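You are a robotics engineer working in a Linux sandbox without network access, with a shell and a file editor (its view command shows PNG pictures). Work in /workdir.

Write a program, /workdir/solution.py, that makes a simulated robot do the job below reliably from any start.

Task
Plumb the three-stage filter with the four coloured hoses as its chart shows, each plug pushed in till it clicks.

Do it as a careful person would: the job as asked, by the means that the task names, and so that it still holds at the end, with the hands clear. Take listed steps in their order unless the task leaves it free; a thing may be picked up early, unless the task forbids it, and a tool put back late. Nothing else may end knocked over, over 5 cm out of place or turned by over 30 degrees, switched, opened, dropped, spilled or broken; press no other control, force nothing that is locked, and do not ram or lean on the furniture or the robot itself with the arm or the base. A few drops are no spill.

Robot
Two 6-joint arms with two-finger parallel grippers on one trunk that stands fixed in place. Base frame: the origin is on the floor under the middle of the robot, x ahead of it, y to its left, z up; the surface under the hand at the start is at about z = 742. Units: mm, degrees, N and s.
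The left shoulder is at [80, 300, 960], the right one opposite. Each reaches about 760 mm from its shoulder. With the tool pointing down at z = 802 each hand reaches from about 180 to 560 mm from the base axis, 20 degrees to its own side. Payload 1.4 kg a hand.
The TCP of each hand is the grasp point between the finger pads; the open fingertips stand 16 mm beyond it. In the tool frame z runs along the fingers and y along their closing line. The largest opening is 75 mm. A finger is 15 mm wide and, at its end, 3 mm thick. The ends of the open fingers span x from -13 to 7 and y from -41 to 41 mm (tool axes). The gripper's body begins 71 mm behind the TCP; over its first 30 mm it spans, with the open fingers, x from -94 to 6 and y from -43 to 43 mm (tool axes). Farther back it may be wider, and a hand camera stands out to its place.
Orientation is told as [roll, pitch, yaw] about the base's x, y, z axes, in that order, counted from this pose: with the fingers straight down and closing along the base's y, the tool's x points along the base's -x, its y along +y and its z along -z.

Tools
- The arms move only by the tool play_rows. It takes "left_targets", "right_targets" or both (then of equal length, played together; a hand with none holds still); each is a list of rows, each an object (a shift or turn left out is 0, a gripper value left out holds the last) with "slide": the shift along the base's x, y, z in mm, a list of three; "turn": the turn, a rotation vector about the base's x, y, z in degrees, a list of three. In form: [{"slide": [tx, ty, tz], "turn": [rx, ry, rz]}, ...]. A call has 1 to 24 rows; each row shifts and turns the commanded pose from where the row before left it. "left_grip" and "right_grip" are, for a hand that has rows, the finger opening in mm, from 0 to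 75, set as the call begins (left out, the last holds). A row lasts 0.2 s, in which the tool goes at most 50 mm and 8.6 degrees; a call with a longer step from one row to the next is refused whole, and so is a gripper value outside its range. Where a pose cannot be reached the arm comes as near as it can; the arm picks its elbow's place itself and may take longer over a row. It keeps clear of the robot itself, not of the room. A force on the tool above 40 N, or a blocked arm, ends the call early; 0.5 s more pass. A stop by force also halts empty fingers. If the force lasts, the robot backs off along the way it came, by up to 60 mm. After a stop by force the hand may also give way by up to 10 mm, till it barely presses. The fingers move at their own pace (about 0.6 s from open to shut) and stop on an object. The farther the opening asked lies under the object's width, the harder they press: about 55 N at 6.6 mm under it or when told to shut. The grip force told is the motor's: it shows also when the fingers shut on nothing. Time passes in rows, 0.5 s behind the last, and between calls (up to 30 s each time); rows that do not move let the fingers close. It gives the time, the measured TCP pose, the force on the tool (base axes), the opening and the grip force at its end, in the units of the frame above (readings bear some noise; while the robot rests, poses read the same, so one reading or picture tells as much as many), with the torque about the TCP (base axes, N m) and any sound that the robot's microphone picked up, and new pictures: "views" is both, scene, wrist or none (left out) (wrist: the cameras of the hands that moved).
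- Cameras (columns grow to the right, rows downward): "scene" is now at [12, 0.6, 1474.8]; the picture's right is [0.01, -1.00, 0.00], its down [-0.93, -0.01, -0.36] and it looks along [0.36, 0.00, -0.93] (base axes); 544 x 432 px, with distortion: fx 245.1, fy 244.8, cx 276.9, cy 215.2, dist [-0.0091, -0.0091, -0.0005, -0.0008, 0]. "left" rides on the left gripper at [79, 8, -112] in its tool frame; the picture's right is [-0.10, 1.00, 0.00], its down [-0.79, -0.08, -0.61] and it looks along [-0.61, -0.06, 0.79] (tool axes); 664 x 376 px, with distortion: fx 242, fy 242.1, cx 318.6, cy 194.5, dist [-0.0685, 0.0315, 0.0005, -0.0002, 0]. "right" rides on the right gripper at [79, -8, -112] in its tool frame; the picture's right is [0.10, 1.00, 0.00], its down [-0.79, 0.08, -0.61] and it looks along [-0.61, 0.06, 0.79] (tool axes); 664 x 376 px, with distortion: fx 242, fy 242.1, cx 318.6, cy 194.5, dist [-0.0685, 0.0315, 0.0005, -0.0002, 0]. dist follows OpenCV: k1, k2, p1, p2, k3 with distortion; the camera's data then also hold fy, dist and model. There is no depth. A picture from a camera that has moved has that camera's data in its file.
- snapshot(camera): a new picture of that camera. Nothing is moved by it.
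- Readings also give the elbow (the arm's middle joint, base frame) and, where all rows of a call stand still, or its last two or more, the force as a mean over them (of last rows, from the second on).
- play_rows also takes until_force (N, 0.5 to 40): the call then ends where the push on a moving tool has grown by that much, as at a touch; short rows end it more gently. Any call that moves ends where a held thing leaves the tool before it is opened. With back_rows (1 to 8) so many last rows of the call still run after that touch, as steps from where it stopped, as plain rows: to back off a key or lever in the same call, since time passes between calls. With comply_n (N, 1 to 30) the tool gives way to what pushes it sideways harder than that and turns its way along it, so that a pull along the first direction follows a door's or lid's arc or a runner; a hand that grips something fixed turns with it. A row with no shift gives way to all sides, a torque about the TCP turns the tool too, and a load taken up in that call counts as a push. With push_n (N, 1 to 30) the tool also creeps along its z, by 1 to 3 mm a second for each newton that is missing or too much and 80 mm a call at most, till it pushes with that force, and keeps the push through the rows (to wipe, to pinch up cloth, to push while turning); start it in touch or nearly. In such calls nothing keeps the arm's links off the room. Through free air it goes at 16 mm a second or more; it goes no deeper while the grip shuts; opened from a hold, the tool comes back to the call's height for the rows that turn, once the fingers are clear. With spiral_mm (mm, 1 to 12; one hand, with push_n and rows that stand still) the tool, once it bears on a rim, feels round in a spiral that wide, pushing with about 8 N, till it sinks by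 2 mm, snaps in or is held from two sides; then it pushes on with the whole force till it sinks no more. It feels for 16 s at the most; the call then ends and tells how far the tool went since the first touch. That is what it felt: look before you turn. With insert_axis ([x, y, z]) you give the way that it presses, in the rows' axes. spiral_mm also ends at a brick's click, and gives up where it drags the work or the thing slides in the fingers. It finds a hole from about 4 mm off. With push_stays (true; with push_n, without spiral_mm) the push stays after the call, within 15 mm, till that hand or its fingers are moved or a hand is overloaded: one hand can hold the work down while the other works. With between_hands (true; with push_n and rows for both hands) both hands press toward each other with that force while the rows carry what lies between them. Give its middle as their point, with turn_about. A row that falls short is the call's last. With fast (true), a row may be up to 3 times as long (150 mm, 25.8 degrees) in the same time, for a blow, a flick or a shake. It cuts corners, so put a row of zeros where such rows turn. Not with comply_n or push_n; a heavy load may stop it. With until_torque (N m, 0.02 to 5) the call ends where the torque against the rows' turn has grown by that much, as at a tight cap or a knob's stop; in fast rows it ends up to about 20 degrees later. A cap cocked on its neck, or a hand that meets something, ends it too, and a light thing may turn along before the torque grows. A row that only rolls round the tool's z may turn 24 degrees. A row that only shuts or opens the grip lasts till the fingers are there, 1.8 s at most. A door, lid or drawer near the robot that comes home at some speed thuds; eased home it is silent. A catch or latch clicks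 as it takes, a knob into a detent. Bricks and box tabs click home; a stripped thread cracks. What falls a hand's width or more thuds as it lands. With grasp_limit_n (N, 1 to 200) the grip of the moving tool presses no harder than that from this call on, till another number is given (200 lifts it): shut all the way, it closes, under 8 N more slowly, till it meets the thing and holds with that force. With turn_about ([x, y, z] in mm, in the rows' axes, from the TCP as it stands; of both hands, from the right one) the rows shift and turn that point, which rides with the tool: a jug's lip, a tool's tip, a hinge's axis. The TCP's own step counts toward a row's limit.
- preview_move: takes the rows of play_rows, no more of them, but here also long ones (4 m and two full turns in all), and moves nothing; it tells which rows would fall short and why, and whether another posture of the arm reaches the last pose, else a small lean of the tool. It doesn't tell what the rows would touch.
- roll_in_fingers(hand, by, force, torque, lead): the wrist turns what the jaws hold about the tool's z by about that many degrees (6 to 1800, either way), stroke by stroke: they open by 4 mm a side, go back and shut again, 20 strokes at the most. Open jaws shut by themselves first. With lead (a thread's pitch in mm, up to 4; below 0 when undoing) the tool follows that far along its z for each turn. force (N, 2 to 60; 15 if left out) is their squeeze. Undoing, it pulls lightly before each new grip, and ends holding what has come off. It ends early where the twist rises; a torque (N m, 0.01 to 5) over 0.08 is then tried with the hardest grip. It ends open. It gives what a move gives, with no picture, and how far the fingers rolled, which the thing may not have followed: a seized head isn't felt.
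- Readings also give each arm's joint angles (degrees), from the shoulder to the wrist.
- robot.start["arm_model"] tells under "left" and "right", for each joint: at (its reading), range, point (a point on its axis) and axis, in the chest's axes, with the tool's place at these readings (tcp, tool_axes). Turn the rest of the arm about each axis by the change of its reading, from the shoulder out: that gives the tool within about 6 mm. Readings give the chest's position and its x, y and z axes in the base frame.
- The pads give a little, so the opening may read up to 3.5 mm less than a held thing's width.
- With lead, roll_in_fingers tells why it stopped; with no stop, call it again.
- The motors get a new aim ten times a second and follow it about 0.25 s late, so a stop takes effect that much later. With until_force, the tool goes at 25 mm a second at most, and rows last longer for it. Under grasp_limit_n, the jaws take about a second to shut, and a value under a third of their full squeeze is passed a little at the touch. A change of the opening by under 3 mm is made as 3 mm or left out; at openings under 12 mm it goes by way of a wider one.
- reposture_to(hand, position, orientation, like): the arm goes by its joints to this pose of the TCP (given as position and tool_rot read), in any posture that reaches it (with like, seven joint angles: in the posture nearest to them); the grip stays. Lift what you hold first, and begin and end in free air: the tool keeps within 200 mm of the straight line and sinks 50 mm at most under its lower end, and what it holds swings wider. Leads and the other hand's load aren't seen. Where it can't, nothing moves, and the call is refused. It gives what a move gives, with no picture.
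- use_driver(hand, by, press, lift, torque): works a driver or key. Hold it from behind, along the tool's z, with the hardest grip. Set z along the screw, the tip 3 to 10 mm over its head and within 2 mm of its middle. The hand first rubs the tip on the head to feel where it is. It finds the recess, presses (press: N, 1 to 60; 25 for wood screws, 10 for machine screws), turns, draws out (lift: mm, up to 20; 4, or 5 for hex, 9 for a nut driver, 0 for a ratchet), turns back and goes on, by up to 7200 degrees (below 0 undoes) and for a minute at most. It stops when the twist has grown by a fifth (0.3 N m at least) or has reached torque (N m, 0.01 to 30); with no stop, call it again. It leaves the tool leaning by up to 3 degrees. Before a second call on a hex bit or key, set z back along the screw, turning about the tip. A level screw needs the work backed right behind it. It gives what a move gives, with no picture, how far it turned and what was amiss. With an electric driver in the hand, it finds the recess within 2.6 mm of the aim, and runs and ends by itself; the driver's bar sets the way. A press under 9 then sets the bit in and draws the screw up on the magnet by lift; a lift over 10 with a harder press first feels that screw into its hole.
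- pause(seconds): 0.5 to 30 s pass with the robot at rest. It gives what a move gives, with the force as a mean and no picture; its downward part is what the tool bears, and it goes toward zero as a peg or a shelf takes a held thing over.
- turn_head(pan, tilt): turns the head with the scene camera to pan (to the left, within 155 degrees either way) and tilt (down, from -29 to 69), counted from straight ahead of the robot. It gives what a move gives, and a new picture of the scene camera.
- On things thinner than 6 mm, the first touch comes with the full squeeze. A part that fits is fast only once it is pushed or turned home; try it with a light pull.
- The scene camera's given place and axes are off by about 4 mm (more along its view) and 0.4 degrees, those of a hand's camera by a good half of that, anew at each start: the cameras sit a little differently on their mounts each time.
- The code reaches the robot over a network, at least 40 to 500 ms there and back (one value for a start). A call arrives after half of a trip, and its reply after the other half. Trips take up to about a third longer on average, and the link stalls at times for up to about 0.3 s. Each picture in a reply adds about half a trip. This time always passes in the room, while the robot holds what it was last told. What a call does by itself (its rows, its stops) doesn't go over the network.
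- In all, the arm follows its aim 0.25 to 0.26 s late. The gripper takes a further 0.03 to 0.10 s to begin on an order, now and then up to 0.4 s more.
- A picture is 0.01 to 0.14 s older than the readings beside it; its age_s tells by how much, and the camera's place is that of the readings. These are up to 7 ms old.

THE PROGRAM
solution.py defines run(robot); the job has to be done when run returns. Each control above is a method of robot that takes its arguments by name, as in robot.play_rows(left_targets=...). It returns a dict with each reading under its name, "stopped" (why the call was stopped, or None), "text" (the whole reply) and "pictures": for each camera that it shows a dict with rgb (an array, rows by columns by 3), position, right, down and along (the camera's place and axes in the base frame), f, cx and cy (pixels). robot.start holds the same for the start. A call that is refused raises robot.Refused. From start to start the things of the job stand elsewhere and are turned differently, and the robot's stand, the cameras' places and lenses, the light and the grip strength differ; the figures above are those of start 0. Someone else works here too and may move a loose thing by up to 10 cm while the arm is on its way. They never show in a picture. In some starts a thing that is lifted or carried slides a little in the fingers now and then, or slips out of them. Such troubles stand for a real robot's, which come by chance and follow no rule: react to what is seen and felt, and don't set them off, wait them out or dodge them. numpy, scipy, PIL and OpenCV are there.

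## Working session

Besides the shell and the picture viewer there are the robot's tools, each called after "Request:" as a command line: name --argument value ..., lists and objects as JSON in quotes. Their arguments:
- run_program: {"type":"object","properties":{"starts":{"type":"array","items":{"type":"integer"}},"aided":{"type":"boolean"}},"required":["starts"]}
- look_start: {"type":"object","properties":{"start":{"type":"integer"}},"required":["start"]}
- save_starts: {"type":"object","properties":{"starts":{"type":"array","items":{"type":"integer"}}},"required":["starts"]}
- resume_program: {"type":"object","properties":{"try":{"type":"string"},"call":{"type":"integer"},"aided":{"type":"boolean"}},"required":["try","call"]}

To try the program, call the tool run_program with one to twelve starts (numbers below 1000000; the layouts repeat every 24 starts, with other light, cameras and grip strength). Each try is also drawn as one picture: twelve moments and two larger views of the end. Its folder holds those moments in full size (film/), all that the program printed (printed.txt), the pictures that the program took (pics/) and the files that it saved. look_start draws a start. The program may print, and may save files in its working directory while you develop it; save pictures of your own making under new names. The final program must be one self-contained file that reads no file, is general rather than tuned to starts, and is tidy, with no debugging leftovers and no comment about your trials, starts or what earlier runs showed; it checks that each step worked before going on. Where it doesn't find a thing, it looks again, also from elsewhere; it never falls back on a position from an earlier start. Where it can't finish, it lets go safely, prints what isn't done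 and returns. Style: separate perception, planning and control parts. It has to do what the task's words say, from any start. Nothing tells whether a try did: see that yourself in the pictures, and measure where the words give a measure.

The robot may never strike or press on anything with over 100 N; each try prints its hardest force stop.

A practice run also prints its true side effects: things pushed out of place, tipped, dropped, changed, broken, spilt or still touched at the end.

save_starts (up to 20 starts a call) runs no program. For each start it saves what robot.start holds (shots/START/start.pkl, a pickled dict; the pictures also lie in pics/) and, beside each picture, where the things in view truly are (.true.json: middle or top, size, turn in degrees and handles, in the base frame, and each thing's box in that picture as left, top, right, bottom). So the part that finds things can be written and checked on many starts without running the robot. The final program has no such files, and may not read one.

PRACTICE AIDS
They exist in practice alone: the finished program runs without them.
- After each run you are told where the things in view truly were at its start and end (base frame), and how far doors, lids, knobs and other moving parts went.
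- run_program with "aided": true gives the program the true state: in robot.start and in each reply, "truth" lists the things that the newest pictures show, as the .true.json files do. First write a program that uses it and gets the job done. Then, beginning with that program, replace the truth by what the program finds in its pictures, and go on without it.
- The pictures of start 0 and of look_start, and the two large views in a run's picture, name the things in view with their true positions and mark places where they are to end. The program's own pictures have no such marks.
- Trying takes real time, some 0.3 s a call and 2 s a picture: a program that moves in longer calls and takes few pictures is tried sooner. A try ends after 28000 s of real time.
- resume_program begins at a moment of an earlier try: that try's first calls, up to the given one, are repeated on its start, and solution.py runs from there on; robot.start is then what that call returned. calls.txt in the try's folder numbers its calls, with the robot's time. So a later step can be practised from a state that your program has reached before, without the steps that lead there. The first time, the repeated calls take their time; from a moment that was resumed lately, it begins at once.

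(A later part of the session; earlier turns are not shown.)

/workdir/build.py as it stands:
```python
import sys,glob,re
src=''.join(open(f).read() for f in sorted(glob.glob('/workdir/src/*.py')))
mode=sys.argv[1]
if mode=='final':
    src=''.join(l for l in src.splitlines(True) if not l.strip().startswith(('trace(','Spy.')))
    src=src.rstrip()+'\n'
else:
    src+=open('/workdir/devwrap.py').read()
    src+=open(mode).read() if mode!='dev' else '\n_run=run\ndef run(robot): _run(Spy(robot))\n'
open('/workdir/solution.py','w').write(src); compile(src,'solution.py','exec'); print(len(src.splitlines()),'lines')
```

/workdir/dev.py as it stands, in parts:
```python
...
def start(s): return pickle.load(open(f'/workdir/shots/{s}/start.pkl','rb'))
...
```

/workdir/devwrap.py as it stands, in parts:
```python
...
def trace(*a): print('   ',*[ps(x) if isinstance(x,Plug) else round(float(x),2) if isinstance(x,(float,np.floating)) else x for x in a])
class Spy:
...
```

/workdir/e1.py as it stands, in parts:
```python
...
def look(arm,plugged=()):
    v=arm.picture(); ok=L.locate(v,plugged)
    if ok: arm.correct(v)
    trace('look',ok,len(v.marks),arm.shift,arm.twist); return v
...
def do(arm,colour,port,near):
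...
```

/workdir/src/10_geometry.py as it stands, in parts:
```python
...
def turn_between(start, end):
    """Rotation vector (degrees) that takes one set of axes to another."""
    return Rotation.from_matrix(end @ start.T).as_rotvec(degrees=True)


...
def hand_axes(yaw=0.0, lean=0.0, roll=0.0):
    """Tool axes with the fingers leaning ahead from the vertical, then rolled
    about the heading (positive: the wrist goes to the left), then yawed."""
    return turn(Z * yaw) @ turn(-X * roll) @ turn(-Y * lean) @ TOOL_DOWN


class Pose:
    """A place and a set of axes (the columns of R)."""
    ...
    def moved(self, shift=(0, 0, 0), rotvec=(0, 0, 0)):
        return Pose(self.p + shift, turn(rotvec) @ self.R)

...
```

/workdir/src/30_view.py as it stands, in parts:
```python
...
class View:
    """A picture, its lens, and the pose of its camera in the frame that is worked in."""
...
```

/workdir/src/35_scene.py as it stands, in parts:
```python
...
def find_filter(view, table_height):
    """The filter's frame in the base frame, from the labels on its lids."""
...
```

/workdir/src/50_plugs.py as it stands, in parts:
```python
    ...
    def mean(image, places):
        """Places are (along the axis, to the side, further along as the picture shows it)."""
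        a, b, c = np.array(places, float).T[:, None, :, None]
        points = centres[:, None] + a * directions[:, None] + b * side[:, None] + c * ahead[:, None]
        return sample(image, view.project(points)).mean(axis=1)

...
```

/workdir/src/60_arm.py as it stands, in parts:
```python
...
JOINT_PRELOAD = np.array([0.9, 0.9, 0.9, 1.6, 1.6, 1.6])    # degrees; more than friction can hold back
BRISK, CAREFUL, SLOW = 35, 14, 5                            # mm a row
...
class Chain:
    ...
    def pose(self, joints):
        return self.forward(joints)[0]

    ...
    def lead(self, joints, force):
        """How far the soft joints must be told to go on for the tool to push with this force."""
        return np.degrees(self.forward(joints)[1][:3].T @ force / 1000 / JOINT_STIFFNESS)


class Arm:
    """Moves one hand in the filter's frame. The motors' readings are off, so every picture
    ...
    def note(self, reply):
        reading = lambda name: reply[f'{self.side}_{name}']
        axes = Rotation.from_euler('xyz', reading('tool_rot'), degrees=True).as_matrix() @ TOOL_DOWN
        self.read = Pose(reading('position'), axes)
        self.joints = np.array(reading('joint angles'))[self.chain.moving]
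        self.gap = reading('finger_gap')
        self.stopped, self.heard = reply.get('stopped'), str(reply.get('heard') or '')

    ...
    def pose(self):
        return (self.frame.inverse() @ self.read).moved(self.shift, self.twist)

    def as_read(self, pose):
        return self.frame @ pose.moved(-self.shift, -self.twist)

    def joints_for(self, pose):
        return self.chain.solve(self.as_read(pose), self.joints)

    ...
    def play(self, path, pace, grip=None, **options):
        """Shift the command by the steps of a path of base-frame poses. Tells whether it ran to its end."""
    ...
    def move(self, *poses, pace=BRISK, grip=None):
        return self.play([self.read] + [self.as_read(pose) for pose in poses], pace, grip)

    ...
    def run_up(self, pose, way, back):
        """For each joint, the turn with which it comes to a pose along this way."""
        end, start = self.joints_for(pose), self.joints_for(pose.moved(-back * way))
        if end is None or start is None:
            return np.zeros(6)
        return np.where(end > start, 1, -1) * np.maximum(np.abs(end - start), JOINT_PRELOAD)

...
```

```bash
cd /workdir; cut -c1-230 runs/007_start4/printed.txt
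```

```text
    [480.1   8.8 869.5]
1 1.6 l 4 [320.9, 330.6, 933.5] [0.1, -29.4, 0.2] F [3.7, -1.0, 2.2] gap 75.1 0.1   
2 3.5 r 4 [320.2, -329.5, 936.7] [-0.2, -29.7, 0.1] F [3.5, -1.2, 3.0] gap 75.1 0.0   
3 5.5 l 6 [330.0, 155.3, 899.3] [0.0, -30.0, -0.7] F [-3.4, 2.5, -2.7] gap 40.0 0.0   
4 None snapshot left [([343.0, 210.0, 749.0], 93.0, 90), ([346.0, 150.0, 749.0], 93.0, 90)] 
    look True 16 [ 3.3  9.9 -5.2] [ 0.7  1.1 -0.4]
5 None snapshot left [([343.0, 210.0, 749.0], 93.0, 90), ([346.0, 150.0, 749.0], 93.0, 90)] 
    look True 16 [ 3.9  9.8 -5.1] [ 0.7  1.  -0.4]
    [350.6 210.3 749.1] yaw 2.8 rise -0.5 sc 1.10
    [353.5 150.6 748.7] yaw 2.5 rise -0.1 sc 1.10
6 8.2 l 3 [337.1, 136.1, 833.6] [-1.1, -36.6, 3.2] F [0.5, -0.2, 3.4] gap 40.0 0.0   
7 10.2 l 6 [330.0, 139.3, 785.9] [-1.3, -36.0, 3.9] F [0.7, -0.2, 2.7] gap 40.0 0.0   
8 None snapshot left [([343.0, 210.0, 749.0], 93.0, 90), ([346.0, 150.0, 749.0], 93.0, 90)] 
    look True 10 [ 6.  12.7 -5.1] [ 1.   1.5 -0.4]
    [355.1 150.5 748.2] yaw 2.8 rise -1.0 sc 0.71
    off [-2.   2.3 25.6] [0.  0.4 0. ]
9 13.0 l 7 [333.0, 136.8, 763.9] [-1.2, -36.6, 3.7] F [-4.1, 3.1, 9.6] gap 39.7 0.1   
    off [ 1.1 -0.2  3.6] [ 0.2 -0.2 -0.1]
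10 14.9 l 1 [337.0, 134.9, 764.6] [-1.5, -37.8, 4.2] F [-0.4, -0.1, 1.1] gap 14.5 54.4 stopped in row 1 (left hand): the force on the tool passed its limit at 40 N (the readings are from after the stop); the commanded pose is now 
11 None snapshot left [([343.0, 210.0, 750.0], 93.0, 90), ([349.0, 144.0, 750.0], 93.0, 90)] 
    look True 8 [ 5.7 11.2 -5.9] [ 1.1  1.3 -0.5]
    off [ 4.8 -3.6  3.4] [ 0.1 -1.6  0. ]
    held0 [-3.8  3.9 15.8] [-79.2  -0.1  61.1]
    held [-4.5 -3.1 15.2] [-79.7   0.2  60.4] [355.6 143.6 749.2] yaw 2.9 rise -0.6 sc 0.84
12 17.0 l 4 [334.0, 136.0, 811.2] [-1.0, -37.3, 3.7] F [0.3, 0.8, -1.7] gap 14.5 54.0   
13 19.7 l 9 [416.6, 21.1, 889.0] [-1.7, -38.6, 0.9] F [2.8, -3.5, -0.5] gap 14.5 54.0   
14 None snapshot left [([342.0, 161.0, 753.0], 160.0, 68), ([428.0, 29.0, 872.0], 90.0, 91)] 
    look True 20 [ 2.9 10.5 -7.5] [ 1.5  1.4 -0.7]
    far tip [-25.3  -3.    3.4] [432.5  28.4 872.5] yaw -0.6 rise 1.0 sc 0.84 held [-23.   -3.   28.3] [-80.7   0.3  59.1]
15 22.3 l 6 [435.3, 24.2, 885.4] [-2.2, -37.6, 1.3] F [1.7, -3.1, -0.1] gap 14.5 54.2   
16 None snapshot left [([346.0, 160.0, 753.0], 165.0, 67), ([447.0, 31.0, 868.0], 90.0, 90)] 
    look True 20 [ 2.7 10.  -6.8] [ 1.4  1.6 -0.7]
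    near tip [-7.  -0.5 -0.3] [450.8  30.8 869.3] yaw -1.1 rise -0.3 sc 0.89 held [-23.   -3.3  28.3] [-80.5  -0.6  59.3]
17 24.6 l 5 [437.9, 25.6, 885.6] [-1.8, -38.0, 1.5] F [-1.2, 1.2, 0.1] gap 14.5 54.0   
18 None snapshot left [([351.0, 161.0, 753.0], 164.0, 68), ([449.0, 33.0, 869.0], 91.0, 90)] 
    look True 20 [ 2.8 10.  -6.6] [ 1.3  1.4 -0.6]
    near tip [-4.2  1.5  0.4] [453.6  32.4 869.8] yaw -0.2 rise 0.2 sc 0.87 held [-22.9  -3.1  28.4] [-80.5   0.1  59.3]
19 27.0 l 5 [437.1, 23.7, 885.8] [-1.6, -38.0, 0.8] F [-2.4, 1.6, -1.4] gap 14.5 54.0   
20 None snapshot left [([354.0, 162.0, 753.0], 162.0, 68), ([449.0, 31.0, 869.0], 90.0, 90)] 
    look True 20 [ 2.9 10.2 -6.7] [ 1.3  1.4 -0.7]
    near tip [-4.9 -0.8  0.5] [453.   30.5 869.9] yaw -1.0 rise 0.3 sc 0.91 held [-22.9  -3.3  28.4] [-80.5  -0.3  59.3]
21 29.4 l 5 [436.0, 24.8, 885.3] [-1.8, -37.6, 1.4] F [-3.2, 1.4, -0.1] gap 14.5 54.3   
22 None snapshot left [([355.0, 162.0, 753.0], 162.0, 68), ([447.0, 32.0, 869.0], 90.0, 90)] 
    look True 20 [ 2.8  9.9 -6.4] [ 1.3  1.4 -0.7]
    near tip [-6.2  0.3  0.1] [451.7  31.4 869.6] yaw -0.4 rise -0.2 sc 0.91 held [-23.   -3.2  28.4] [-80.5  -0.1  59.3]
23 32.1 l 7 [444.7, 24.8, 885.8] [-1.5, -37.2, 0.9] F [-7.1, 3.5, 0.9] gap 14.5 54.5   
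24 None snapshot left [([357.0, 162.0, 753.0], 164.0, 67), ([456.0, 32.0, 869.0], 90.0, 90)] 
    look True 21 [ 2.3  9.7 -6.2] [ 1.3  1.5 -0.7]
    in7 tip [ 2.  -0.1  0.5] [459.8  31.1 870.2] yaw -1.1 rise -0.5 sc 0.89 held [-23.   -3.4  28.4] [-80.7  -0.8  59.1]
25 34.3 l 4 [445.5, 25.4, 885.9] [-1.0, -36.3, 0.2] F [-5.6, 2.2, 3.0] gap 14.5 54.3   
26 None snapshot left [([357.0, 162.0, 753.0], 164.0, 66), ([456.0, 32.0, 870.0], 90.0, 89)] 
    look True 21 [ 2.1  9.3 -5.7] [ 1.2  1.6 -0.7]
    in14 tip [ 2.4 -0.   0.5] [460.2  31.3 870.5] yaw -1.3 rise -1.2 sc 0.89 held [-23.1  -3.3  28.3] [-81.   -0.4  58.6]
27 36.0 l 2 [446.7, 26.0, 886.3] [-0.9, -36.2, 0.1] F [-9.2, 3.5, 0.9] gap 14.5 54.2   
28 None snapshot left [([357.0, 162.0, 754.0], 164.0, 66), ([456.0, 32.0, 870.0], 89.0, 89)] 
    look True 21 [ 1.5  8.7 -6. ] [ 1.2  1.7 -0.8]
    F2 tip [ 3.  -0.1  0.5] [460.8  31.3 870.6] yaw -1.6 rise -1.6 sc 0.87 held [-23.1  -3.4  28.3] [-80.8  -0.7  58.9]
29 38.0 l 2 [448.0, 25.9, 887.2] [-0.8, -36.3, 0.2] F [-1.5, -4.5, 3.5] gap 14.5 53.8   
30 None snapshot left [([357.0, 162.0, 754.0], 164.0, 66), ([457.0, 32.0, 870.0], 89.0, 89)] 
    look True 21 [ 0.9  8.8 -6.8] [ 1.3  1.8 -0.9]
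    F4 tip [ 3.8 -0.   0.7] [461.6  31.3 870.7] yaw -1.4 rise -1.2 sc 0.87 held [-23.2  -3.3  28.2] [-81.2  -0.3  58.3]
31 39.8 l 2 [451.0, 26.7, 886.7] [-1.0, -36.7, 0.6] F [-9.0, 1.2, 0.1] gap 14.5 54.2   
32 None snapshot left [([363.0, 162.0, 753.0], 163.0, 67), ([460.0, 32.0, 870.0], 90.0, 90)] 
    look True 21 [ 0.8  7.8 -6.6] [ 1.2  1.8 -1. ]
    F6 tip [6.7 0.1 1. ] [464.6  31.2 870.6] yaw -0.9 rise -0.3 sc 0.82 held [-23.4  -3.2  28.1] [-81.6   0.1  57.7]
33 41.6 l 2 [451.7, 27.0, 887.0] [-0.9, -36.8, 0.6] F [-11.2, 2.5, -0.1] gap 14.5 53.9   
34 None snapshot left [([363.0, 162.0, 753.0], 163.0, 67), ([460.0, 32.0, 870.0], 90.0, 90)] 
    look True 21 [ 0.3  7.5 -6.9] [ 1.2  1.9 -1. ]
    F8 tip [7.  0.1 0.9] [464.8  31.2 870.6] yaw -1.0 rise -0.6 sc 0.87 held [-23.3  -3.1  28.2] [-81.4  -0.1  58. ]
35 43.3 l 2 [452.8, 27.0, 887.1] [-0.8, -37.0, 0.8] F [-10.2, -1.2, 2.2] gap 14.5 54.1   
36 None snapshot left [([363.0, 162.0, 753.0], 163.0, 67), ([461.0, 32.0, 870.0], 90.0, 90)] 
    look True 21 [-0.3  7.4 -7. ] [ 1.2  2.1 -1.2]
    F10 tip [7.5 0.1 0.9] [465.3  31.1 870.5] yaw -0.8 rise -0.2 sc 0.87 held [-23.4  -3.1  28.1] [-81.7   0.2  57.6]
37 45.2 l 2 [453.8, 27.5, 887.2] [-0.7, -37.1, 0.8] F [-12.5, -0.2, 2.2] gap 14.5 53.9   
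38 None snapshot left [([363.0, 162.0, 753.0], 163.0, 67), ([461.0, 32.0, 870.0], 90.0, 90)] 
    look True 21 [-1.1  6.9 -7.1] [ 1.2  2.1 -1.2]
    F12 tip [ 7.6 -0.   0.9] [465.5  31.1 870.6] yaw -1.0 rise -0.7 sc 0.87 held [-23.3  -3.2  28.2] [-81.2  -0.2  58.4]
39 47.0 l 2 [454.4, 28.0, 887.5] [-0.6, -37.3, 0.9] F [-16.3, 2.5, 1.1] gap 14.5 54.5   
40 None snapshot left [([363.0, 162.0, 753.0], 163.0, 67), ([461.0, 32.0, 870.0], 90.0, 90)] 
    look True 21 [-1.3  6.4 -7.5] [ 1.1  2.2 -1.4]
    F14 tip [8.1 0.1 0.9] [465.9  31.1 870.5] yaw -0.8 rise -0.5 sc 0.89 held [-23.3  -3.1  28.2] [-81.4   0.   58.1]
41 48.9 l 2 [455.1, 28.1, 887.5] [-0.6, -37.4, 1.0] F [-14.1, -0.8, 3.5] gap 14.5 53.9   
42 None snapshot left [([363.0, 162.0, 753.0], 163.0, 67), ([462.0, 32.0, 870.0], 90.0, 90)] 
    look True 21 [-1.7  6.2 -7.5] [ 1.1  2.3 -1.4]
    F16 tip [ 8.3 -0.1  0.8] [466.1  31.1 870.5] yaw -1.0 rise -0.6 sc 0.89 held [-23.2  -3.3  28.2] [-81.2  -0.3  58.4]
43 50.7 l 2 [456.2, 28.6, 888.0] [-0.6, -37.6, 1.2] F [-18.1, 1.0, 1.1] gap 14.5 53.6   
44 None snapshot left [([364.0, 162.0, 753.0], 164.0, 67), ([462.0, 32.0, 870.0], 90.0, 90)] 
    look True 21 [-2.4  5.6 -8. ] [ 1.   2.4 -1.5]
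    F18 tip [8.8 0.  0.9] [466.6  31.1 870.5] yaw -0.8 rise -0.1 sc 0.89 held [-23.4  -3.2  28.1] [-81.6  -0.2  57.8]
45 53.9 l 9 [450.2, 23.6, 886.4] [-1.3, -37.1, 0.6] F [3.8, -3.6, 0.6] gap 14.5 54.2   
46 None snapshot left [([364.0, 162.0, 753.0], 164.0, 67), ([462.0, 32.0, 869.0], 90.0, 90)] 
    look True 8 [ 3.9 10.8 -6.8] [ 1.4  1.8 -0.4]
    free tip [9.2 0.2 0.8] [467.1  31.2 870.1] yaw -0.5 rise 0.4 sc 0.89 held [-23.4  -3.1  28. ] [-82.    0.1  57.2]
47 55.9 l 1 [449.9, 25.0, 885.1] [-1.0, -37.0, 0.7] F [1.2, -1.7, 0.4] gap 35.4 0.1   
48 None snapshot left [([364.0, 162.0, 753.0], 164.0, 67), ([462.0, 32.0, 869.0], 90.0, 90)] 
    look True 20 [ 3.2 10.5 -6.4] [ 1.3  1.6 -0.6]
49 58.0 l 4 [431.2, 27.8, 930.3] [-0.8, -37.1, 0.7] F [-1.8, 2.3, -2.0] gap 35.4 0.0   
50 None snapshot left [([364.0, 162.0, 753.0], 164.0, 67), ([462.0, 32.0, 869.0], 90.0, 90)] 
    look True 21 [ 3.1 11.3 -6.9] [ 1.4  1.5 -0.4]
51 61.0 l 9 [334.7, 296.1, 954.6] [-1.9, -32.2, 0.9] F [3.8, -0.5, 2.0] gap 35.4 0.1   
52 63.0 r 5 [326.5, -181.8, 899.1] [-0.2, -29.6, -0.5] F [1.5, 0.2, -0.1] gap 40.0 0.0   
53 None snapshot right [([375.0, -182.0, 749.0], 124.0, 90), ([409.0, -232.0, 749.0], 124.0, 90)] 
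    look True 17 [-4.  -1.9  3.8] [-0.9 -0.4 -1. ]
54 None snapshot right [([375.0, -182.0, 749.0], 124.0, 90), ([409.0, -232.0, 749.0], 124.0, 90)] 
    look True 17 [-4.  -1.8  3.8] [-0.9 -0.4 -1. ]
    [ 379.1 -182.7  749.3] yaw 33.2 rise -0.0 sc 1.06
    [ 412.4 -232.6  749.5] yaw 32.9 rise -0.0 sc 1.06
55 66.1 r 5 [369.7, -187.9, 826.2] [1.2, -35.8, 33.4] F [-0.6, 0.7, 1.3] gap 40.0 0.0   
56 67.9 r 5 [368.9, -190.1, 775.4] [1.2, -34.8, 33.3] F [-0.1, 0.0, 2.2] gap 40.0 0.0   
57 None snapshot right [([375.0, -182.0, 749.0], 124.0, 90), ([409.0, -232.0, 749.0], 124.0, 90)] 
    look False 3 [-4.  -1.8  3.8] [-0.9 -0.4 -1. ]
    [ 377.4 -179.8  749.7] yaw 33.8 rise -1.8 sc 0.65
    off [ 1.6 -2.6 22.4] [-0.2  0.3 -0.8]
58 71.1 r 8 [369.2, -188.0, 758.5] [1.5, -35.7, 33.5] F [-7.0, -1.5, 14.7] gap 39.7 0.2   
    off [ 1.9 -0.5  5.5] [ 0.5 -0.3 -0.4]
59 72.6 r 1 [371.3, -187.7, 758.3] [0.8, -36.0, 34.0] F [-7.8, -2.0, 12.8] gap 14.5 54.1   
60 None snapshot right [([378.0, -186.0, 749.0], 124.0, 90), ([409.0, -232.0, 750.0], 124.0, 90)] 
    look False 0 [-4.  -1.8  3.8] [-0.9 -0.4 -1. ]
    off [ 4.  -0.2  5.3] [ 0.1 -0.9 -0.3]
    held0 [-3.9  2.6 18.2] [-79.3   0.6  61. ]
    held [-3.7 -0.1 18.5] [-78.7   0.8  61.7] [ 378.8 -182.   749.3] yaw 33.9 rise -2.3 sc 0.86
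61 74.9 r 4 [365.6, -189.5, 798.0] [1.6, -34.8, 34.0] F [-0.4, 1.2, -2.1] gap 14.5 54.4   
62 77.4 r 8 [421.8, -114.3, 880.0] [1.3, -38.5, -0.9] F [-5.9, -2.7, -0.3] gap 14.5 54.0   
63 None snapshot right [([430.0, -116.0, 870.0], 90.0, 93), ([388.0, -215.0, 753.0], 44.0, 68)] 
    look True 17 [-5.1 -1.8  2.9] [-1.1 -0.4 -0.7]
    far tip [-25.1   1.2   1.7] [ 431.1 -116.5  870.9] yaw -0.5 rise 0.8 sc 0.68 held [-21.4  -0.2  32.3] [-78.7   0.4  61.7]
64 80.0 r 6 [441.6, -113.7, 878.1] [1.1, -37.5, -0.9] F [-5.0, -2.3, -0.5] gap 14.5 53.6   
65 None snapshot right [([450.0, -115.0, 868.0], 90.0, 92), ([397.0, -217.0, 753.0], 39.0, 67)] 
    look True 16 [-4.6 -2.2  3.6] [-1.  -0.4 -0.7]
    near tip [-5.   1.5 -0.2] [ 451.2 -116.3  869.4] yaw -0.8 rise -0.3 sc 0.70 held [-21.4  -0.2  32.4] [-78.6   0.3  61.8]
66 82.3 r 5 [440.8, -116.3, 877.9] [1.6, -38.0, -1.1] F [-1.8, -0.8, -0.1] gap 14.2 53.9   
67 None snapshot right [([448.0, -117.0, 868.0], 90.0, 92), ([399.0, -218.0, 753.0], 41.0, 68)] 
    look True 16 [-5.4 -1.7  3.3] [-1.  -0.3 -0.7]
    near tip [-6.4 -0.5 -0.4] [ 449.8 -118.3  868.9] yaw -0.8 rise 0.4 sc 0.68 held [-21.4  -0.2  32.4] [-78.9   0.   61.5]
68 84.7 r 5 [444.1, -115.5, 878.0] [1.5, -37.7, -0.8] F [-2.6, -0.8, -0.4] gap 14.2 54.1   
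69 None snapshot right [([451.0, -117.0, 868.0], 90.0, 92), ([400.0, -218.0, 753.0], 39.0, 68)] 
    look True 16 [-5.5 -1.7  3.4] [-1.1 -0.4 -0.7]
    near tip [-3.2  0.3 -0.3] [ 453.  -117.6  869.1] yaw -0.5 rise 0.3 sc 0.75 held [-21.5  -0.3  32.4] [-79.    0.2  61.3]
70 87.5 r 7 [449.1, -116.6, 879.1] [1.0, -36.1, 0.1] F [-4.5, -0.2, 2.0] gap 14.2 53.7   
71 None snapshot right [([456.0, -117.0, 869.0], 91.0, 91), ([403.0, -220.0, 754.0], 38.0, 66)] 
    look True 17 [-5.8 -1.4  3.8] [-1.  -0.3 -0.6]
    in7 tip [ 1.1 -0.2  0.1] [ 457.3 -118.4  870.2] yaw 0.0 rise -1.7 sc 0.61 held [-21.5  -0.4  32.4] [-78.7  -0.1  61.7]
72 89.8 r 4 [450.7, -116.9, 879.4] [0.5, -35.0, 0.8] F [-9.9, -2.6, 2.6] gap 14.2 53.6   
73 None snapshot right [([457.0, -117.0, 870.0], 91.0, 90), ([403.0, -220.0, 754.0], 39.0, 65)] 
    look True 17 [-6.2 -1.2  4.2] [-1.  -0.2 -0.6]
    in14 tip [ 2.  -0.   0.2] [ 458.2 -118.4  870.7] yaw 0.4 rise -2.6 sc 0.77 held [-21.6  -0.3  32.3] [-79.   -0.   61.4]
74 91.6 r 2 [451.5, -116.8, 879.8] [0.4, -35.2, 0.8] F [-10.5, -2.5, 3.8] gap 14.2 53.8   
75 None snapshot right [([457.0, -117.0, 870.0], 91.0, 90), ([404.0, -220.0, 754.0], 39.0, 65)] 
    look True 17 [-6.3 -1.4  3.7] [-1.  -0.1 -0.5]
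    F2 tip [2.7 0.1 0.1] [ 459.  -118.3  870.7] yaw 0.6 rise -2.9 sc 0.80 held [-21.5  -0.2  32.3] [-78.6   0.1  61.9]
76 93.5 r 2 [454.7, -117.0, 879.8] [0.4, -35.7, 0.5] F [-8.8, -0.9, 2.6] gap 14.2 54.2   
77 None snapshot right [([460.0, -117.0, 869.0], 91.0, 90), ([405.0, -220.0, 754.0], 38.0, 65)] 
    look True 17 [-6.9 -1.1  3.5] [-1.  -0.1 -0.4]
    F4 tip [ 5.5 -0.1  0.3] [ 461.7 -118.4  870.5] yaw 0.2 rise -1.9 sc 0.75 held [-21.6  -0.4  32.3] [-79.1  -0.1  61.2]
78 95.2 r 2 [455.2, -116.9, 880.2] [0.4, -35.9, 0.5] F [-9.9, -0.3, 2.1] gap 14.2 53.9   
79 None snapshot right [([460.0, -117.0, 869.0], 91.0, 90), ([405.0, -220.0, 754.0], 38.0, 65)] 
    look True 17 [-7.1 -1.1  3.1] [-1.1  0.1 -0.4]
    F6 tip [ 5.8 -0.   0.3] [ 462.  -118.4  870.5] yaw 0.3 rise -1.8 sc 0.70 held [-21.7  -0.3  32.2] [-79.2   0.1  61. ]
80 97.1 r 2 [456.5, -117.2, 880.0] [0.4, -36.0, 0.4] F [-16.3, -3.2, 2.2] gap 14.2 53.5   
81 None snapshot right [([461.0, -117.0, 869.0], 91.0, 90), ([405.0, -220.0, 754.0], 38.0, 65)] 
    look True 17 [-7.8 -0.8  3.2] [-1.1  0.1 -0.3]
    F8 tip [6.4 0.1 0.3] [ 462.6 -118.3  870.5] yaw 0.3 rise -1.8 sc 0.73 held [-21.7  -0.2  32.2] [-79.1   0.   61.2]
82 98.9 r 2 [457.1, -117.4, 880.5] [0.4, -36.3, 0.4] F [-9.1, 1.3, 4.6] gap 14.2 53.8   
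83 None snapshot right [([461.0, -117.0, 869.0], 91.0, 90), ([405.0, -220.0, 754.0], 38.0, 65)] 
    look True 17 [-8.2 -0.6  2.7] [-1.1  0.3 -0.3]
    F10 tip [6.6 0.2 0.2] [ 462.9 -118.2  870.5] yaw 0.3 rise -2.1 sc 0.68 held [-21.6  -0.1  32.3] [-78.8   0.1  61.6]
84 100.7 r 2 [457.8, -117.3, 880.4] [0.3, -36.4, 0.4] F [-19.5, -4.8, 2.5] gap 14.2 53.8   
85 None snapshot right [([462.0, -117.0, 869.0], 91.0, 91), ([406.0, -221.0, 754.0], 38.0, 65)] 
    look True 17 [-8.5 -0.8  2.7] [-1.1  0.3 -0.2]
    F12 tip [7.1 0.3 0.4] [ 463.3 -118.2  870.3] yaw 0.5 rise -1.1 sc 0.77 held [-21.7  -0.   32.2] [-79.7   0.3  60.4]
86 102.5 r 2 [458.8, -117.4, 880.8] [0.3, -36.6, 0.3] F [-18.4, -2.7, 2.2] gap 14.2 53.9   
87 None snapshot right [([462.0, -117.0, 869.0], 91.0, 91), ([406.0, -221.0, 754.0], 38.0, 65)] 
    look True 17 [-9.2 -0.6  2.2] [-1.2  0.4 -0.2]
    F14 tip [7.4 0.1 0.2] [ 463.6 -118.3  870.3] yaw 0.4 rise -1.6 sc 0.66 held [-21.6  -0.2  32.3] [-79.1   0.3  61.2]
88 104.3 r 2 [460.0, -117.7, 880.7] [0.1, -36.7, 0.4] F [-21.9, -3.3, 3.2] gap 14.2 53.6   
89 None snapshot right [([462.0, -117.0, 869.0], 91.0, 91), ([407.0, -221.0, 754.0], 38.0, 65)] 
    look True 17 [-10.   -0.3   2.3] [-1.1  0.5 -0.1]
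    F16 tip [7.8 0.2 0.1] [ 464.  -118.2  870.4] yaw 0.4 rise -2.0 sc 0.64 held [-21.5  -0.1  32.3] [-78.6   0.1  61.8]
90 106.0 r 2 [460.6, -117.8, 881.1] [0.2, -36.8, 0.2] F [-21.5, -0.6, 3.6] gap 14.2 53.7   
91 None snapshot right [([463.0, -117.0, 869.0], 91.0, 91), ([407.0, -221.0, 754.0], 38.0, 65)] 
    look True 17 [-10.4  -0.2   1.9] [-1.2  0.5  0. ]
    F18 tip [8.  0.2 0.2] [ 464.2 -118.2  870.3] yaw 0.4 rise -1.6 sc 0.64 held [-21.6  -0.1  32.3] [-78.9   0.2  61.4]
92 109.4 r 10 [456.0, -116.2, 878.9] [0.6, -36.2, 0.4] F [-1.1, 0.3, 6.4] gap 14.2 53.9   
93 None snapshot right [([463.0, -117.0, 869.0], 91.0, 91), ([407.0, -221.0, 754.0], 38.0, 66)] 
    look True 15 [-5.7 -1.8  3.9] [-1.1 -0.3 -0.6]
    free tip [8.2 0.2 0.3] [ 464.4 -118.2  870.2] yaw 0.2 rise -1.1 sc 0.70 held [-21.7  -0.1  32.2] [-79.2   0.2  61. ]
94 111.2 r 1 [456.8, -116.1, 878.7] [0.9, -36.7, 0.2] F [0.0, 1.2, -0.6] gap 35.4 0.1   
95 None snapshot right [([463.0, -117.0, 869.0], 91.0, 91), ([407.0, -221.0, 754.0], 38.0, 66)] 
    look True 17 [-5.6 -1.5  3.5] [-1.1 -0.2 -0.6]
96 113.2 r 4 [440.4, -116.3, 924.8] [1.1, -36.9, -0.3] F [3.1, 1.0, -0.5] gap 35.4 0.1   
97 None snapshot right [([463.0, -117.0, 869.0], 91.0, 91), ([407.0, -221.0, 754.0], 38.0, 66)] 
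    look True 17 [-5.  -3.3  2.7] [-1.1 -0.3 -0.9]
98 115.8 r 6 [333.8, -284.4, 944.0] [1.0, -30.4, -0.2] F [2.7, 2.0, 0.2] gap 35.4 0.0   
```

View /workdir/runs/007_start4/film.png

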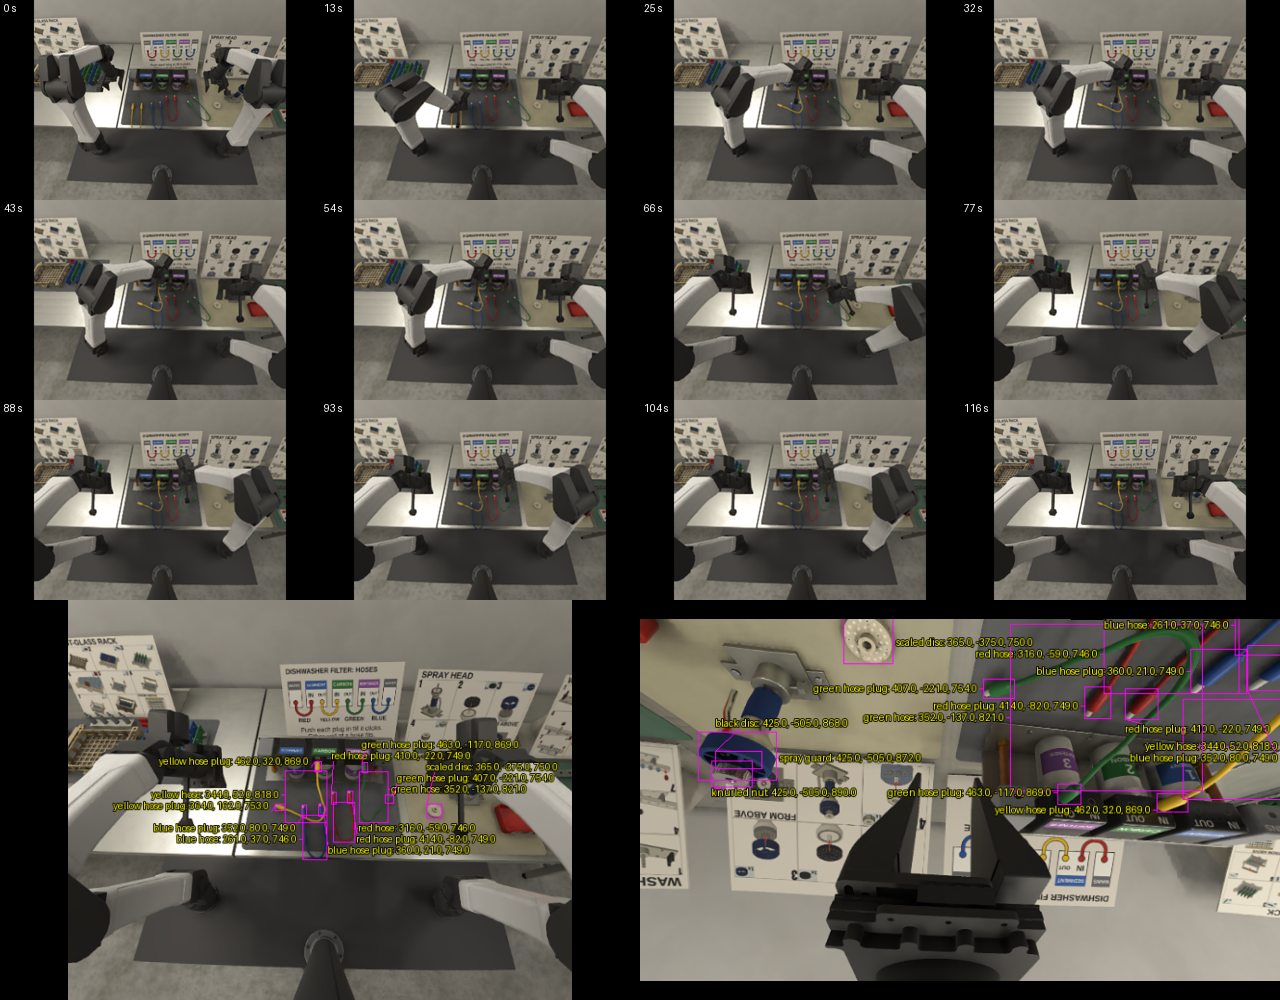

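```bash
cd /workdir && cat >> devwrap.py <<'E'
def resumed(robot,s):
    import pickle
    st=pickle.load(open(f'/workdir/shots/{s}/start.pkl','rb')); now=robot.start
    robot=Spy(robot); robot.start=st
    A={s:Arm(robot,s) for s in('left','right')}
    U=find_filter(View(st['pictures']['scene']),742)
    for a in A.values(): a.frame=U; a.note(now)
    return robot,A
E
python - <<'E'
s=open('/workdir/e1.py').read()
s=s[:s.index('def do(')]
open('/workdir/e0.py','w').write(s)
open('/workdir/e2.py','w').write(s+'''
def run(robot):
    robot,A=resumed(robot,4); arm=A['right']; Spy.colour='green'
    look(arm); p0=arm.pose.p.copy()
    for i in range(3):
        r=robot.pause(seconds=5); arm.note(r); look(arm); trace(arm.pose.p-p0,r['right_mean force'])
    j0=arm.joints.copy(); last=arm.chain.pose(j0+arm.chain.lead(j0,X*18)); trace(arm.chain.lead(j0,X*18),last.p-arm.read.p)
    for F in np.arange(19,31,1):
        nxt=arm.chain.pose(j0+arm.chain.lead(j0,X*F)); arm.play([last,nxt,nxt,nxt],SLOW*2); last=nxt; h=arm.heard; trace(F,arm.chain.lead(j0,X*F),last.p-arm.read.p,robot.last.get('right_mean force'))
        st=arm.stopped
        if st or h: print(robot.last['text'])
        look(arm); trace(arm.pose.p-p0)
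        if st or 'click' in h: break
''')
E
python build.py e2.py
```

```text
864 lines
```

Request:
resume_program --try "runs/007_start4" --call 90 --aided true

```text
start 4: the program ran to its end; ended at 136 s after 17 calls; force stops 1, the hardest at 40 N; side effects: green hose a is still touched; picture: runs/008_start4/film.png
truly, at the start (base frame, mm): red hose middle [316.0, -59.0, 746.0]; red hose plug middle [410.0, -22.0, 749.0], turned 95.0 degrees; red hose plug middle [414.0, -82.0, 749.0], turned 95.0 degrees; yellow hose middle [248.0, 174.0, 746.0]; yellow hose plug middle [343.0, 210.0, 749.0], turned 93.0 degrees; yellow hose plug middle [346.0, 150.0, 749.0], turned 93.0 degrees; green hose middle [312.0, -261.0, 746.0]; green hose plug middle [375.0, -182.0, 749.0], turned 124.0 degrees; green hose plug middle [409.0, -232.0, 749.0], turned 124.0 degrees; blue hose middle [261.0, 37.0, 746.0]; blue hose plug middle [352.0, 80.0, 749.0], turned 98.0 degrees; blue hose plug middle [360.0, 21.0, 749.0], turned 98.0 degrees; scaled disc middle [365.0, -375.0, 750.0], turned -90.0 degrees; knurled nut middle [425.0, -505.0, 890.0], turned -90.0 degrees; spray guard middle [425.0, -505.0, 872.0], turned -90.0 degrees; black disc middle [425.0, -505.0, 868.0], turned -90.0 degrees
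truly, at the end (base frame, mm): red hose middle [316.0, -59.0, 746.0]; red hose plug middle [410.0, -22.0, 749.0], turned 95.0 degrees; red hose plug middle [414.0, -82.0, 749.0], turned 95.0 degrees; yellow hose middle [344.0, 52.0, 818.0]; yellow hose plug middle [364.0, 162.0, 753.0], turned 164.0 degrees; yellow hose plug middle [462.0, 32.0, 869.0], turned 90.0 degrees; green hose middle [356.0, -137.0, 820.0]; green hose plug middle [466.0, -117.0, 869.0], turned 90.0 degrees; green hose plug middle [410.0, -222.0, 753.0], turned 37.0 degrees; blue hose middle [261.0, 37.0, 746.0]; blue hose plug middle [352.0, 80.0, 749.0], turned 98.0 degrees; blue hose plug middle [360.0, 21.0, 749.0], turned 98.0 degrees; hose chart middle [727.0, -49.0, 873.0], turned -86.0 degrees; scaled disc middle [365.0, -375.0, 750.0], turned -90.0 degrees; short divider middle [615.0, 513.0, 771.0], turned 0.0 degrees; long divider middle [615.0, 547.0, 771.0], turned 0.0 degrees
17.7, 880.9] [0.6, -37.5, -0.3] F [-21.9, -1.3, 2.5] gap 14.2 54.2   
    20 [ -2.6  -1.   -4.1 -22.2   7.2  -0. ] [97.1  1.8 95.7] [-22.46, -1.22, 2.89]
11 None snapshot right [([466.0, -117.0, 869.0], 90.0, 91), ([410.0, -222.0, 753.0], 37.0, 66)] 
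    look True 16 [-10.4  -0.2   1.8] [-1.2  0.6  0. ]
    [ 3.7  0.2 -0.2]
12 131.3 r 3 [464.6, -117.8, 881.0] [0.5, -37.5, -0.3] F [-23.9, -2.1, 2.1] gap 14.2 53.8   
    21 [ -2.7  -1.   -4.3 -23.3   7.6  -0. ] [100.8   1.3 101.4] [-25.46, -2.4, 1.9]
13 None snapshot right [([466.0, -117.0, 869.0], 90.0, 91), ([410.0, -222.0, 753.0], 37.0, 66)] 
    look True 16 [-10.6  -0.1   1.7] [-1.1  0.6  0.1]
    [ 3.7  0.2 -0.2]
14 133.3 r 3 [464.9, -117.9, 881.1] [0.6, -37.6, -0.4] F [-23.6, -1.7, 3.2] gap 14.2 54.4   
    22 [ -2.9  -1.1  -4.5 -24.4   7.9  -0. ] [104.2   0.7 107.1] [-24.89, -1.34, 3.83]
15 None snapshot right [([466.0, -117.0, 869.0], 90.0, 91), ([410.0, -222.0, 753.0], 37.0, 66)] 
    look True 16 [-10.9  -0.    1.6] [-1.2  0.7  0.1]
    [ 3.7  0.2 -0.2]
16 135.8 r 3 [459.4, -116.7, 879.3] [0.5, -36.3, 0.2] F [-1.2, 0.8, -1.0] gap 14.8 53.9 stopped in row 3 (right hand): the arm was blocked (hand on something outside); the commanded pose is now the measured one  
    23 [ -3.   -1.1  -4.7 -25.5   8.3  -0. ] [113.3  -1.2 114.8] [-24.74, -0.9, 2.7]
t: 135.8
left_position: [333.5, 297.7, 953.2]
left_tool_rot: [-1.9, -31.9, 1.1]
left_force: [0.7, -0.4, -0.5]
left_mean force: [0.04, -0.32, 0.26]
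left_moment: [0.01, -0.02, 0.02]
left_finger_gap: 35.4
left_finger_force: 0.0
left_joint angles: [-0.6, -19.2, 0.0, 129.5, 37.8, 88.4, 0.4]
left_elbow: [-6.9, 299.1, 1208.8]
right_position: [459.4, -116.7, 879.3]
right_tool_rot: [0.5, -36.3, 0.2]
right_force: [-1.2, 0.8, -1.0]
right_mean force: [-24.74, -0.9, 2.7]
right_moment: [-0.04, 0.08, -0.04]
right_finger_gap: 14.8
right_finger_force: 53.9
right_joint angles: [28.4, 20.6, 0.0, 108.0, 18.2, 105.8, 23.3]
right_elbow: [159.0, -246.2, 1206.9]
right joints allow a turn about the tool's z of: [90.0, -140.0]
chest position: [0.0, -0.0, 960.0]
chest axes: [[1.0, 0.0, -0.0001], [0.0, 1.0, 0.0], [0.0001, 0.0, 1.0]]
head pan, tilt: [0.9, 62.4]
stops so far: 2, the hardest at 40 N
stopped in row 3 (right hand): the arm was blocked (hand on something outside); the commanded pose is now the measured one
17 None snapshot right [([466.0, -117.0, 869.0], 90.0, 91), ([410.0, -222.0, 753.0], 37.0, 66)] 
    look True 14 [-5.4 -1.2  3.6] [-1.  -0.3 -0.6]
    [ 3.7  0.1 -0.1]
```

```bash
cd /workdir && cut -c1-230 runs/008_start4/printed.txt | head -32; cat runs/008_start4/calls.txt | tail -20
```

```text
1 None snapshot right [([463.0, -117.0, 869.0], 91.0, 91), ([407.0, -221.0, 754.0], 38.0, 65)] 
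    look True 15 [-10.4  -0.2   1.8] [-1.2  0.6  0. ]
2 112.5 pause  [([466.0, -117.0, 869.0], 91.0, 91), ([410.0, -222.0, 753.0], 37.0, 66)] snap
3 None snapshot right [([466.0, -117.0, 869.0], 91.0, 91), ([410.0, -222.0, 753.0], 37.0, 66)] 
    look True 16 [-10.   -0.4   1.7] [-1.2  0.5 -0.1]
    [ 3.6  0.1 -0.3] [-20.02, -1.25, 2.3]
4 118.9 pause  [([466.0, -117.0, 869.0], 90.0, 91), ([410.0, -222.0, 753.0], 37.0, 66)] 
5 None snapshot right [([466.0, -117.0, 869.0], 90.0, 91), ([410.0, -222.0, 753.0], 37.0, 66)] 
    look True 16 [-10.   -0.3   1.7] [-1.2  0.5 -0.1]
    [ 3.7  0.1 -0.3] [-20.05, -1.19, 2.58]
6 125.3 pause  [([466.0, -117.0, 869.0], 90.0, 91), ([410.0, -222.0, 753.0], 37.0, 66)] 
7 None snapshot right [([466.0, -117.0, 869.0], 90.0, 91), ([410.0, -222.0, 753.0], 37.0, 66)] 
    look True 16 [-10.   -0.3   1.7] [-1.2  0.6 -0.1]
    [ 3.7  0.2 -0.2] [-20.19, -1.43, 2.96]
    [ -2.4  -0.9  -3.7 -20.    6.5  -0. ] [89.5  2.8 84.4]
8 127.3 r 3 [464.2, -117.6, 881.2] [0.6, -37.5, -0.3] F [-20.3, -1.0, 1.4] gap 14.2 54.3   
    19 [ -2.5  -0.9  -3.9 -21.1   6.8  -0. ] [93.4  2.3 89.8] [-20.11, -1.36, 0.98]
9 None snapshot right [([466.0, -117.0, 869.0], 90.0, 91), ([410.0, -222.0, 753.0], 37.0, 66)] 
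    look True 16 [-10.2  -0.3   1.5] [-1.2  0.7  0. ]
    [ 3.7  0.2 -0.2]
10 129.3 r 3 [464.4, -117.7, 880.9] [0.6, -37.5, -0.3] F [-21.9, -1.3, 2.5] gap 14.2 54.2   
    20 [ -2.6  -1.   -4.1 -22.2   7.2  -0. ] [97.1  1.8 95.7] [-22.46, -1.22, 2.89]
11 None snapshot right [([466.0, -117.0, 869.0], 90.0, 91), ([410.0, -222.0, 753.0], 37.0, 66)] 
    look True 16 [-10.4  -0.2   1.8] [-1.2  0.6  0. ]
    [ 3.7  0.2 -0.2]
12 131.3 r 3 [464.6, -117.8, 881.0] [0.5, -37.5, -0.3] F [-23.9, -2.1, 2.1] gap 14.2 53.8   
    21 [ -2.7  -1.   -4.3 -23.3   7.6  -0. ] [100.8   1.3 101.4] [-25.46, -2.4, 1.9]
13 None snapshot right [([466.0, -117.0, 869.0], 90.0, 91), ([410.0, -222.0, 753.0], 37.0, 66)] 
    look True 16 [-10.6  -0.1   1.7] [-1.1  0.6  0.1]
    [ 3.7  0.2 -0.2]
14 133.3 r 3 [464.9, -117.9, 881.1] [0.6, -37.6, -0.4] F [-23.6, -1.7, 3.2] gap 14.2 54.4   
    22 [ -2.9  -1.1  -4.5 -24.4   7.9  -0. ] [104.2   0.7 107.1] [-24.89, -1.34, 3.83]
88 104.3 s play_rows
89 104.6 s snapshot
90 106.0 s play_rows
91 106.5 s snapshot
92 112.5 s pause
93 112.9 s snapshot
94 118.9 s pause
95 119.2 s snapshot
96 125.3 s pause
97 125.6 s snapshot
98 127.3 s play_rows
99 127.6 s snapshot
100 129.3 s play_rows
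101 129.6 s snapshot
102 131.3 s play_rows
103 131.7 s snapshot
104 133.3 s play_rows
105 133.6 s snapshot
106 135.8 s play_rows
107 136.1 s snapshot
```

```bash
cd /workdir && cat e0.py > e3.py && cat >> e3.py <<'E'
def run(robot):
    robot,A=resumed(robot,4); arm=A['left']; R=A['right']; Spy.colour='yellow'
    look(arm); g0=arm.pose; rng=np.random.default_rng(0); import io,contextlib
    for pre,hold,pace,back in [((.9,1.6),1,5,12),((1.3,2.2),2,5,12),((1.3,2.2),2,10,12),((1.3,2.2),2,2.5,12),((2,3),2,8,20)]:
        JOINT_PRELOAD[:3]=pre[0]; JOINT_PRELOAD[3:]=pre[1]
        ru=arm.run_up(g0,X,back); E=[]
        for i in range(7):
            g=g0.moved(rng.normal(0,1.,3),rng.normal(0,.3,3))
            j=arm.joints_for(g); st=arm.chain.pose(j-ru)
            with contextlib.redirect_stdout(io.StringIO()): arm.play([arm.read]+[st]*(hold+1)+[arm.as_read(g)],pace)
            E.append(np.r_[arm.pose.p-g.p,turn_between(g.R,arm.pose.R)])
        print(pre,hold,pace,back,ru,'rms',np.round(np.sqrt(np.mean(np.square(E[1:]),0))*100))
    R.move(Pose([-120,-330,60],hand_axes(65,40)))
    for y,z in [(22,100),(22,200),(22,260),(60,260),(60,150),(60,100),(60,50),(60,15),(22,15)]:
        arm.move(Pose([-75,y,z],hand_axes(0,36)),pace=CAREFUL); look(R)
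    robot.snapshot(camera='scene')
E
python build.py e3.py
```

```text
867 lines
```

Request:
resume_program --try "runs/007_start4" --call 13 --aided true

```text
start 4: the program ran to its end; ended at 118 s after 56 calls; force stops 1, the hardest at 40 N; side effects: yellow hose b is still touched; picture: runs/009_start4/film.png
truly, at the start (base frame, mm): red hose middle [316.0, -59.0, 746.0]; red hose plug middle [410.0, -22.0, 749.0], turned 95.0 degrees; red hose plug middle [414.0, -82.0, 749.0], turned 95.0 degrees; yellow hose middle [248.0, 174.0, 746.0]; yellow hose plug middle [343.0, 210.0, 749.0], turned 93.0 degrees; yellow hose plug middle [346.0, 150.0, 749.0], turned 93.0 degrees; green hose middle [312.0, -261.0, 746.0]; green hose plug middle [375.0, -182.0, 749.0], turned 124.0 degrees; green hose plug middle [409.0, -232.0, 749.0], turned 124.0 degrees; blue hose middle [261.0, 37.0, 746.0]; blue hose plug middle [352.0, 80.0, 749.0], turned 98.0 degrees; blue hose plug middle [360.0, 21.0, 749.0], turned 98.0 degrees; scaled disc middle [365.0, -375.0, 750.0], turned -90.0 degrees; knurled nut middle [425.0, -505.0, 890.0], turned -90.0 degrees; spray guard middle [425.0, -505.0, 872.0], turned -90.0 degrees; black disc middle [425.0, -505.0, 868.0], turned -90.0 degrees
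truly, at the end (base frame, mm): red hose middle [316.0, -59.0, 746.0]; red hose plug middle [410.0, -22.0, 749.0], turned 95.0 degrees; red hose plug middle [414.0, -82.0, 749.0], turned 95.0 degrees; yellow hose middle [310.0, 60.0, 820.0]; yellow hose plug middle [378.0, 137.0, 754.0], turned 134.0 degrees; yellow hose plug middle [414.0, 32.0, 872.0], turned 90.0 degrees; green hose middle [312.0, -261.0, 746.0]; green hose plug middle [375.0, -182.0, 749.0], turned 124.0 degrees; green hose plug middle [409.0, -232.0, 749.0], turned 124.0 degrees; blue hose middle [261.0, 37.0, 746.0]; blue hose plug middle [352.0, 80.0, 749.0], turned 98.0 degrees; blue hose plug middle [360.0, 21.0, 749.0], turned 98.0 degrees; scaled disc middle [365.0, -375.0, 750.0], turned -90.0 degrees; spray guard middle [425.0, -505.0, 872.0], turned -90.0 degrees; hose chart middle [727.0, -49.0, 873.0], turned -86.0 degrees; scrap tray middle [335.0, -650.0, 756.0], turned -90.0 degrees
[403.5, 24.9, 970.5] [-0.7, -36.8, 0.3] F [-0.5, 1.1, -2.8] gap 14.5 54.2   
39 None snapshot right [([350.0, 104.0, 767.0], 155.0, 35), ([416.0, 34.0, 953.0], 90.0, 89)] 
    look True 7 [-4.5 -6.8  3.4] [-0.4  0.1 -0.6]
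40 101.5 l 8 [400.8, 18.9, 1083.1] [-2.6, -37.3, 1.3] F [-4.3, 5.3, -5.5] gap 14.5 54.1   
41 None snapshot right [([340.0, 85.0, 869.0], 160.0, 31), ([413.0, 25.0, 1067.0], 90.0, 90)] 
    look True 7 [-4.1 -6.8  2.9] [-0.4 -0.  -0.5]
42 103.7 l 4 [401.1, 20.5, 1127.3] [-2.7, -37.8, 1.5] F [-4.7, 6.0, -6.8] gap 14.5 54.0   .9, 1.2, 0.0, 117.6, 54.7, 50.5, -79.9]
right_elbow: [84.0, -307.9, 1224.0]
left joints allow a turn about the tool's z of: [0.0, -80.0]
chest position: [0.1, -0.0, 960.0]
chest axes: [[1.0, 0.0, 0.0], [0.0, 1.0, 0.0], [0.0, 0.0, 1.0]]
head pan, tilt: [0.9, 62.4]
stops so far: 1, the hardest at 40 N
43 None snapshot right [([344.0, 86.0, 917.0], 157.0, 32), ([413.0, 26.0, 1111.0], 90.0, 91)] 
    look True 7 [-4.3 -6.9  2.7] [-0.4 -0.1 -0.5]
44 105.7 l 3 [403.8, 57.5, 1134.4] [-1.1, -37.0, 0.9] F [3.9, -4.7, 6.1] gap 14.5 54.3   
45 None snapshot right [([349.0, 112.0, 927.0], 151.0, 32), ([414.0, 61.0, 1118.0], 90.0, 90)] 
    look True 7 [-4.6 -7.2  2.8] [-0.4 -0.1 -0.6]
46 108.8 l 8 [402.0, 61.3, 1028.1] [-2.0, -37.3, 1.3] F [-2.4, 1.7, -2.4] gap 14.5 54.2   
47 None snapshot right [([358.0, 130.0, 830.0], 147.0, 37), ([412.0, 67.0, 1012.0], 90.0, 90)] 
    look True 7 [-4.6 -7.3  3. ] [-0.4 -0.2 -0.6]
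48 110.9 l 4 [402.3, 60.7, 979.1] [-2.1, -37.4, 1.3] F [1.7, -1.0, 1.9] gap 14.5 53.9   
49 None snapshot right [([357.0, 130.0, 781.0], 148.0, 37), ([413.0, 67.0, 962.0], 90.0, 90)] 
    look True 7 [-4.4 -6.9  3.3] [-0.4 -0.1 -0.7]
50 113.1 l 4 [403.2, 58.3, 929.5] [-2.4, -37.8, 1.4] F [0.5, -0.7, 1.2] gap 14.5 54.1   
51 None snapshot right [([359.0, 132.0, 760.0], 136.0, 43), ([415.0, 66.0, 913.0], 90.0, 90)] 
    look True 7 [-4.1 -6.6  3.3] [-0.4 -0.  -0.7]
52 115.0 l 3 [403.1, 58.8, 892.8] [-1.9, -37.5, 1.1] F [-0.3, -0.6, 1.2] gap 14.5 53.8   
53 None snapshot right [([378.0, 141.0, 756.0], 124.0, 59), ([414.0, 66.0, 877.0], 90.0, 90)] 
    look True 6 [-4.1 -6.9  3.4] [-0.4 -0.  -0.7]
54 116.9 l 3 [400.8, 21.9, 888.4] [-1.4, -36.9, 0.7] F [-2.0, 3.8, -0.2] gap 14.5 53.9   
55 None snapshot right [([378.0, 137.0, 754.0], 134.0, 66), ([414.0, 32.0, 872.0], 90.0, 90)] 
    look True 6 [-4.2 -6.9  3.7] [-0.4  0.1 -0.8]
56 None snapshot scene [([378.0, 137.0, 754.0], 134.0, 66), ([414.0, 32.0, 872.0], 90.0, 90)]
```

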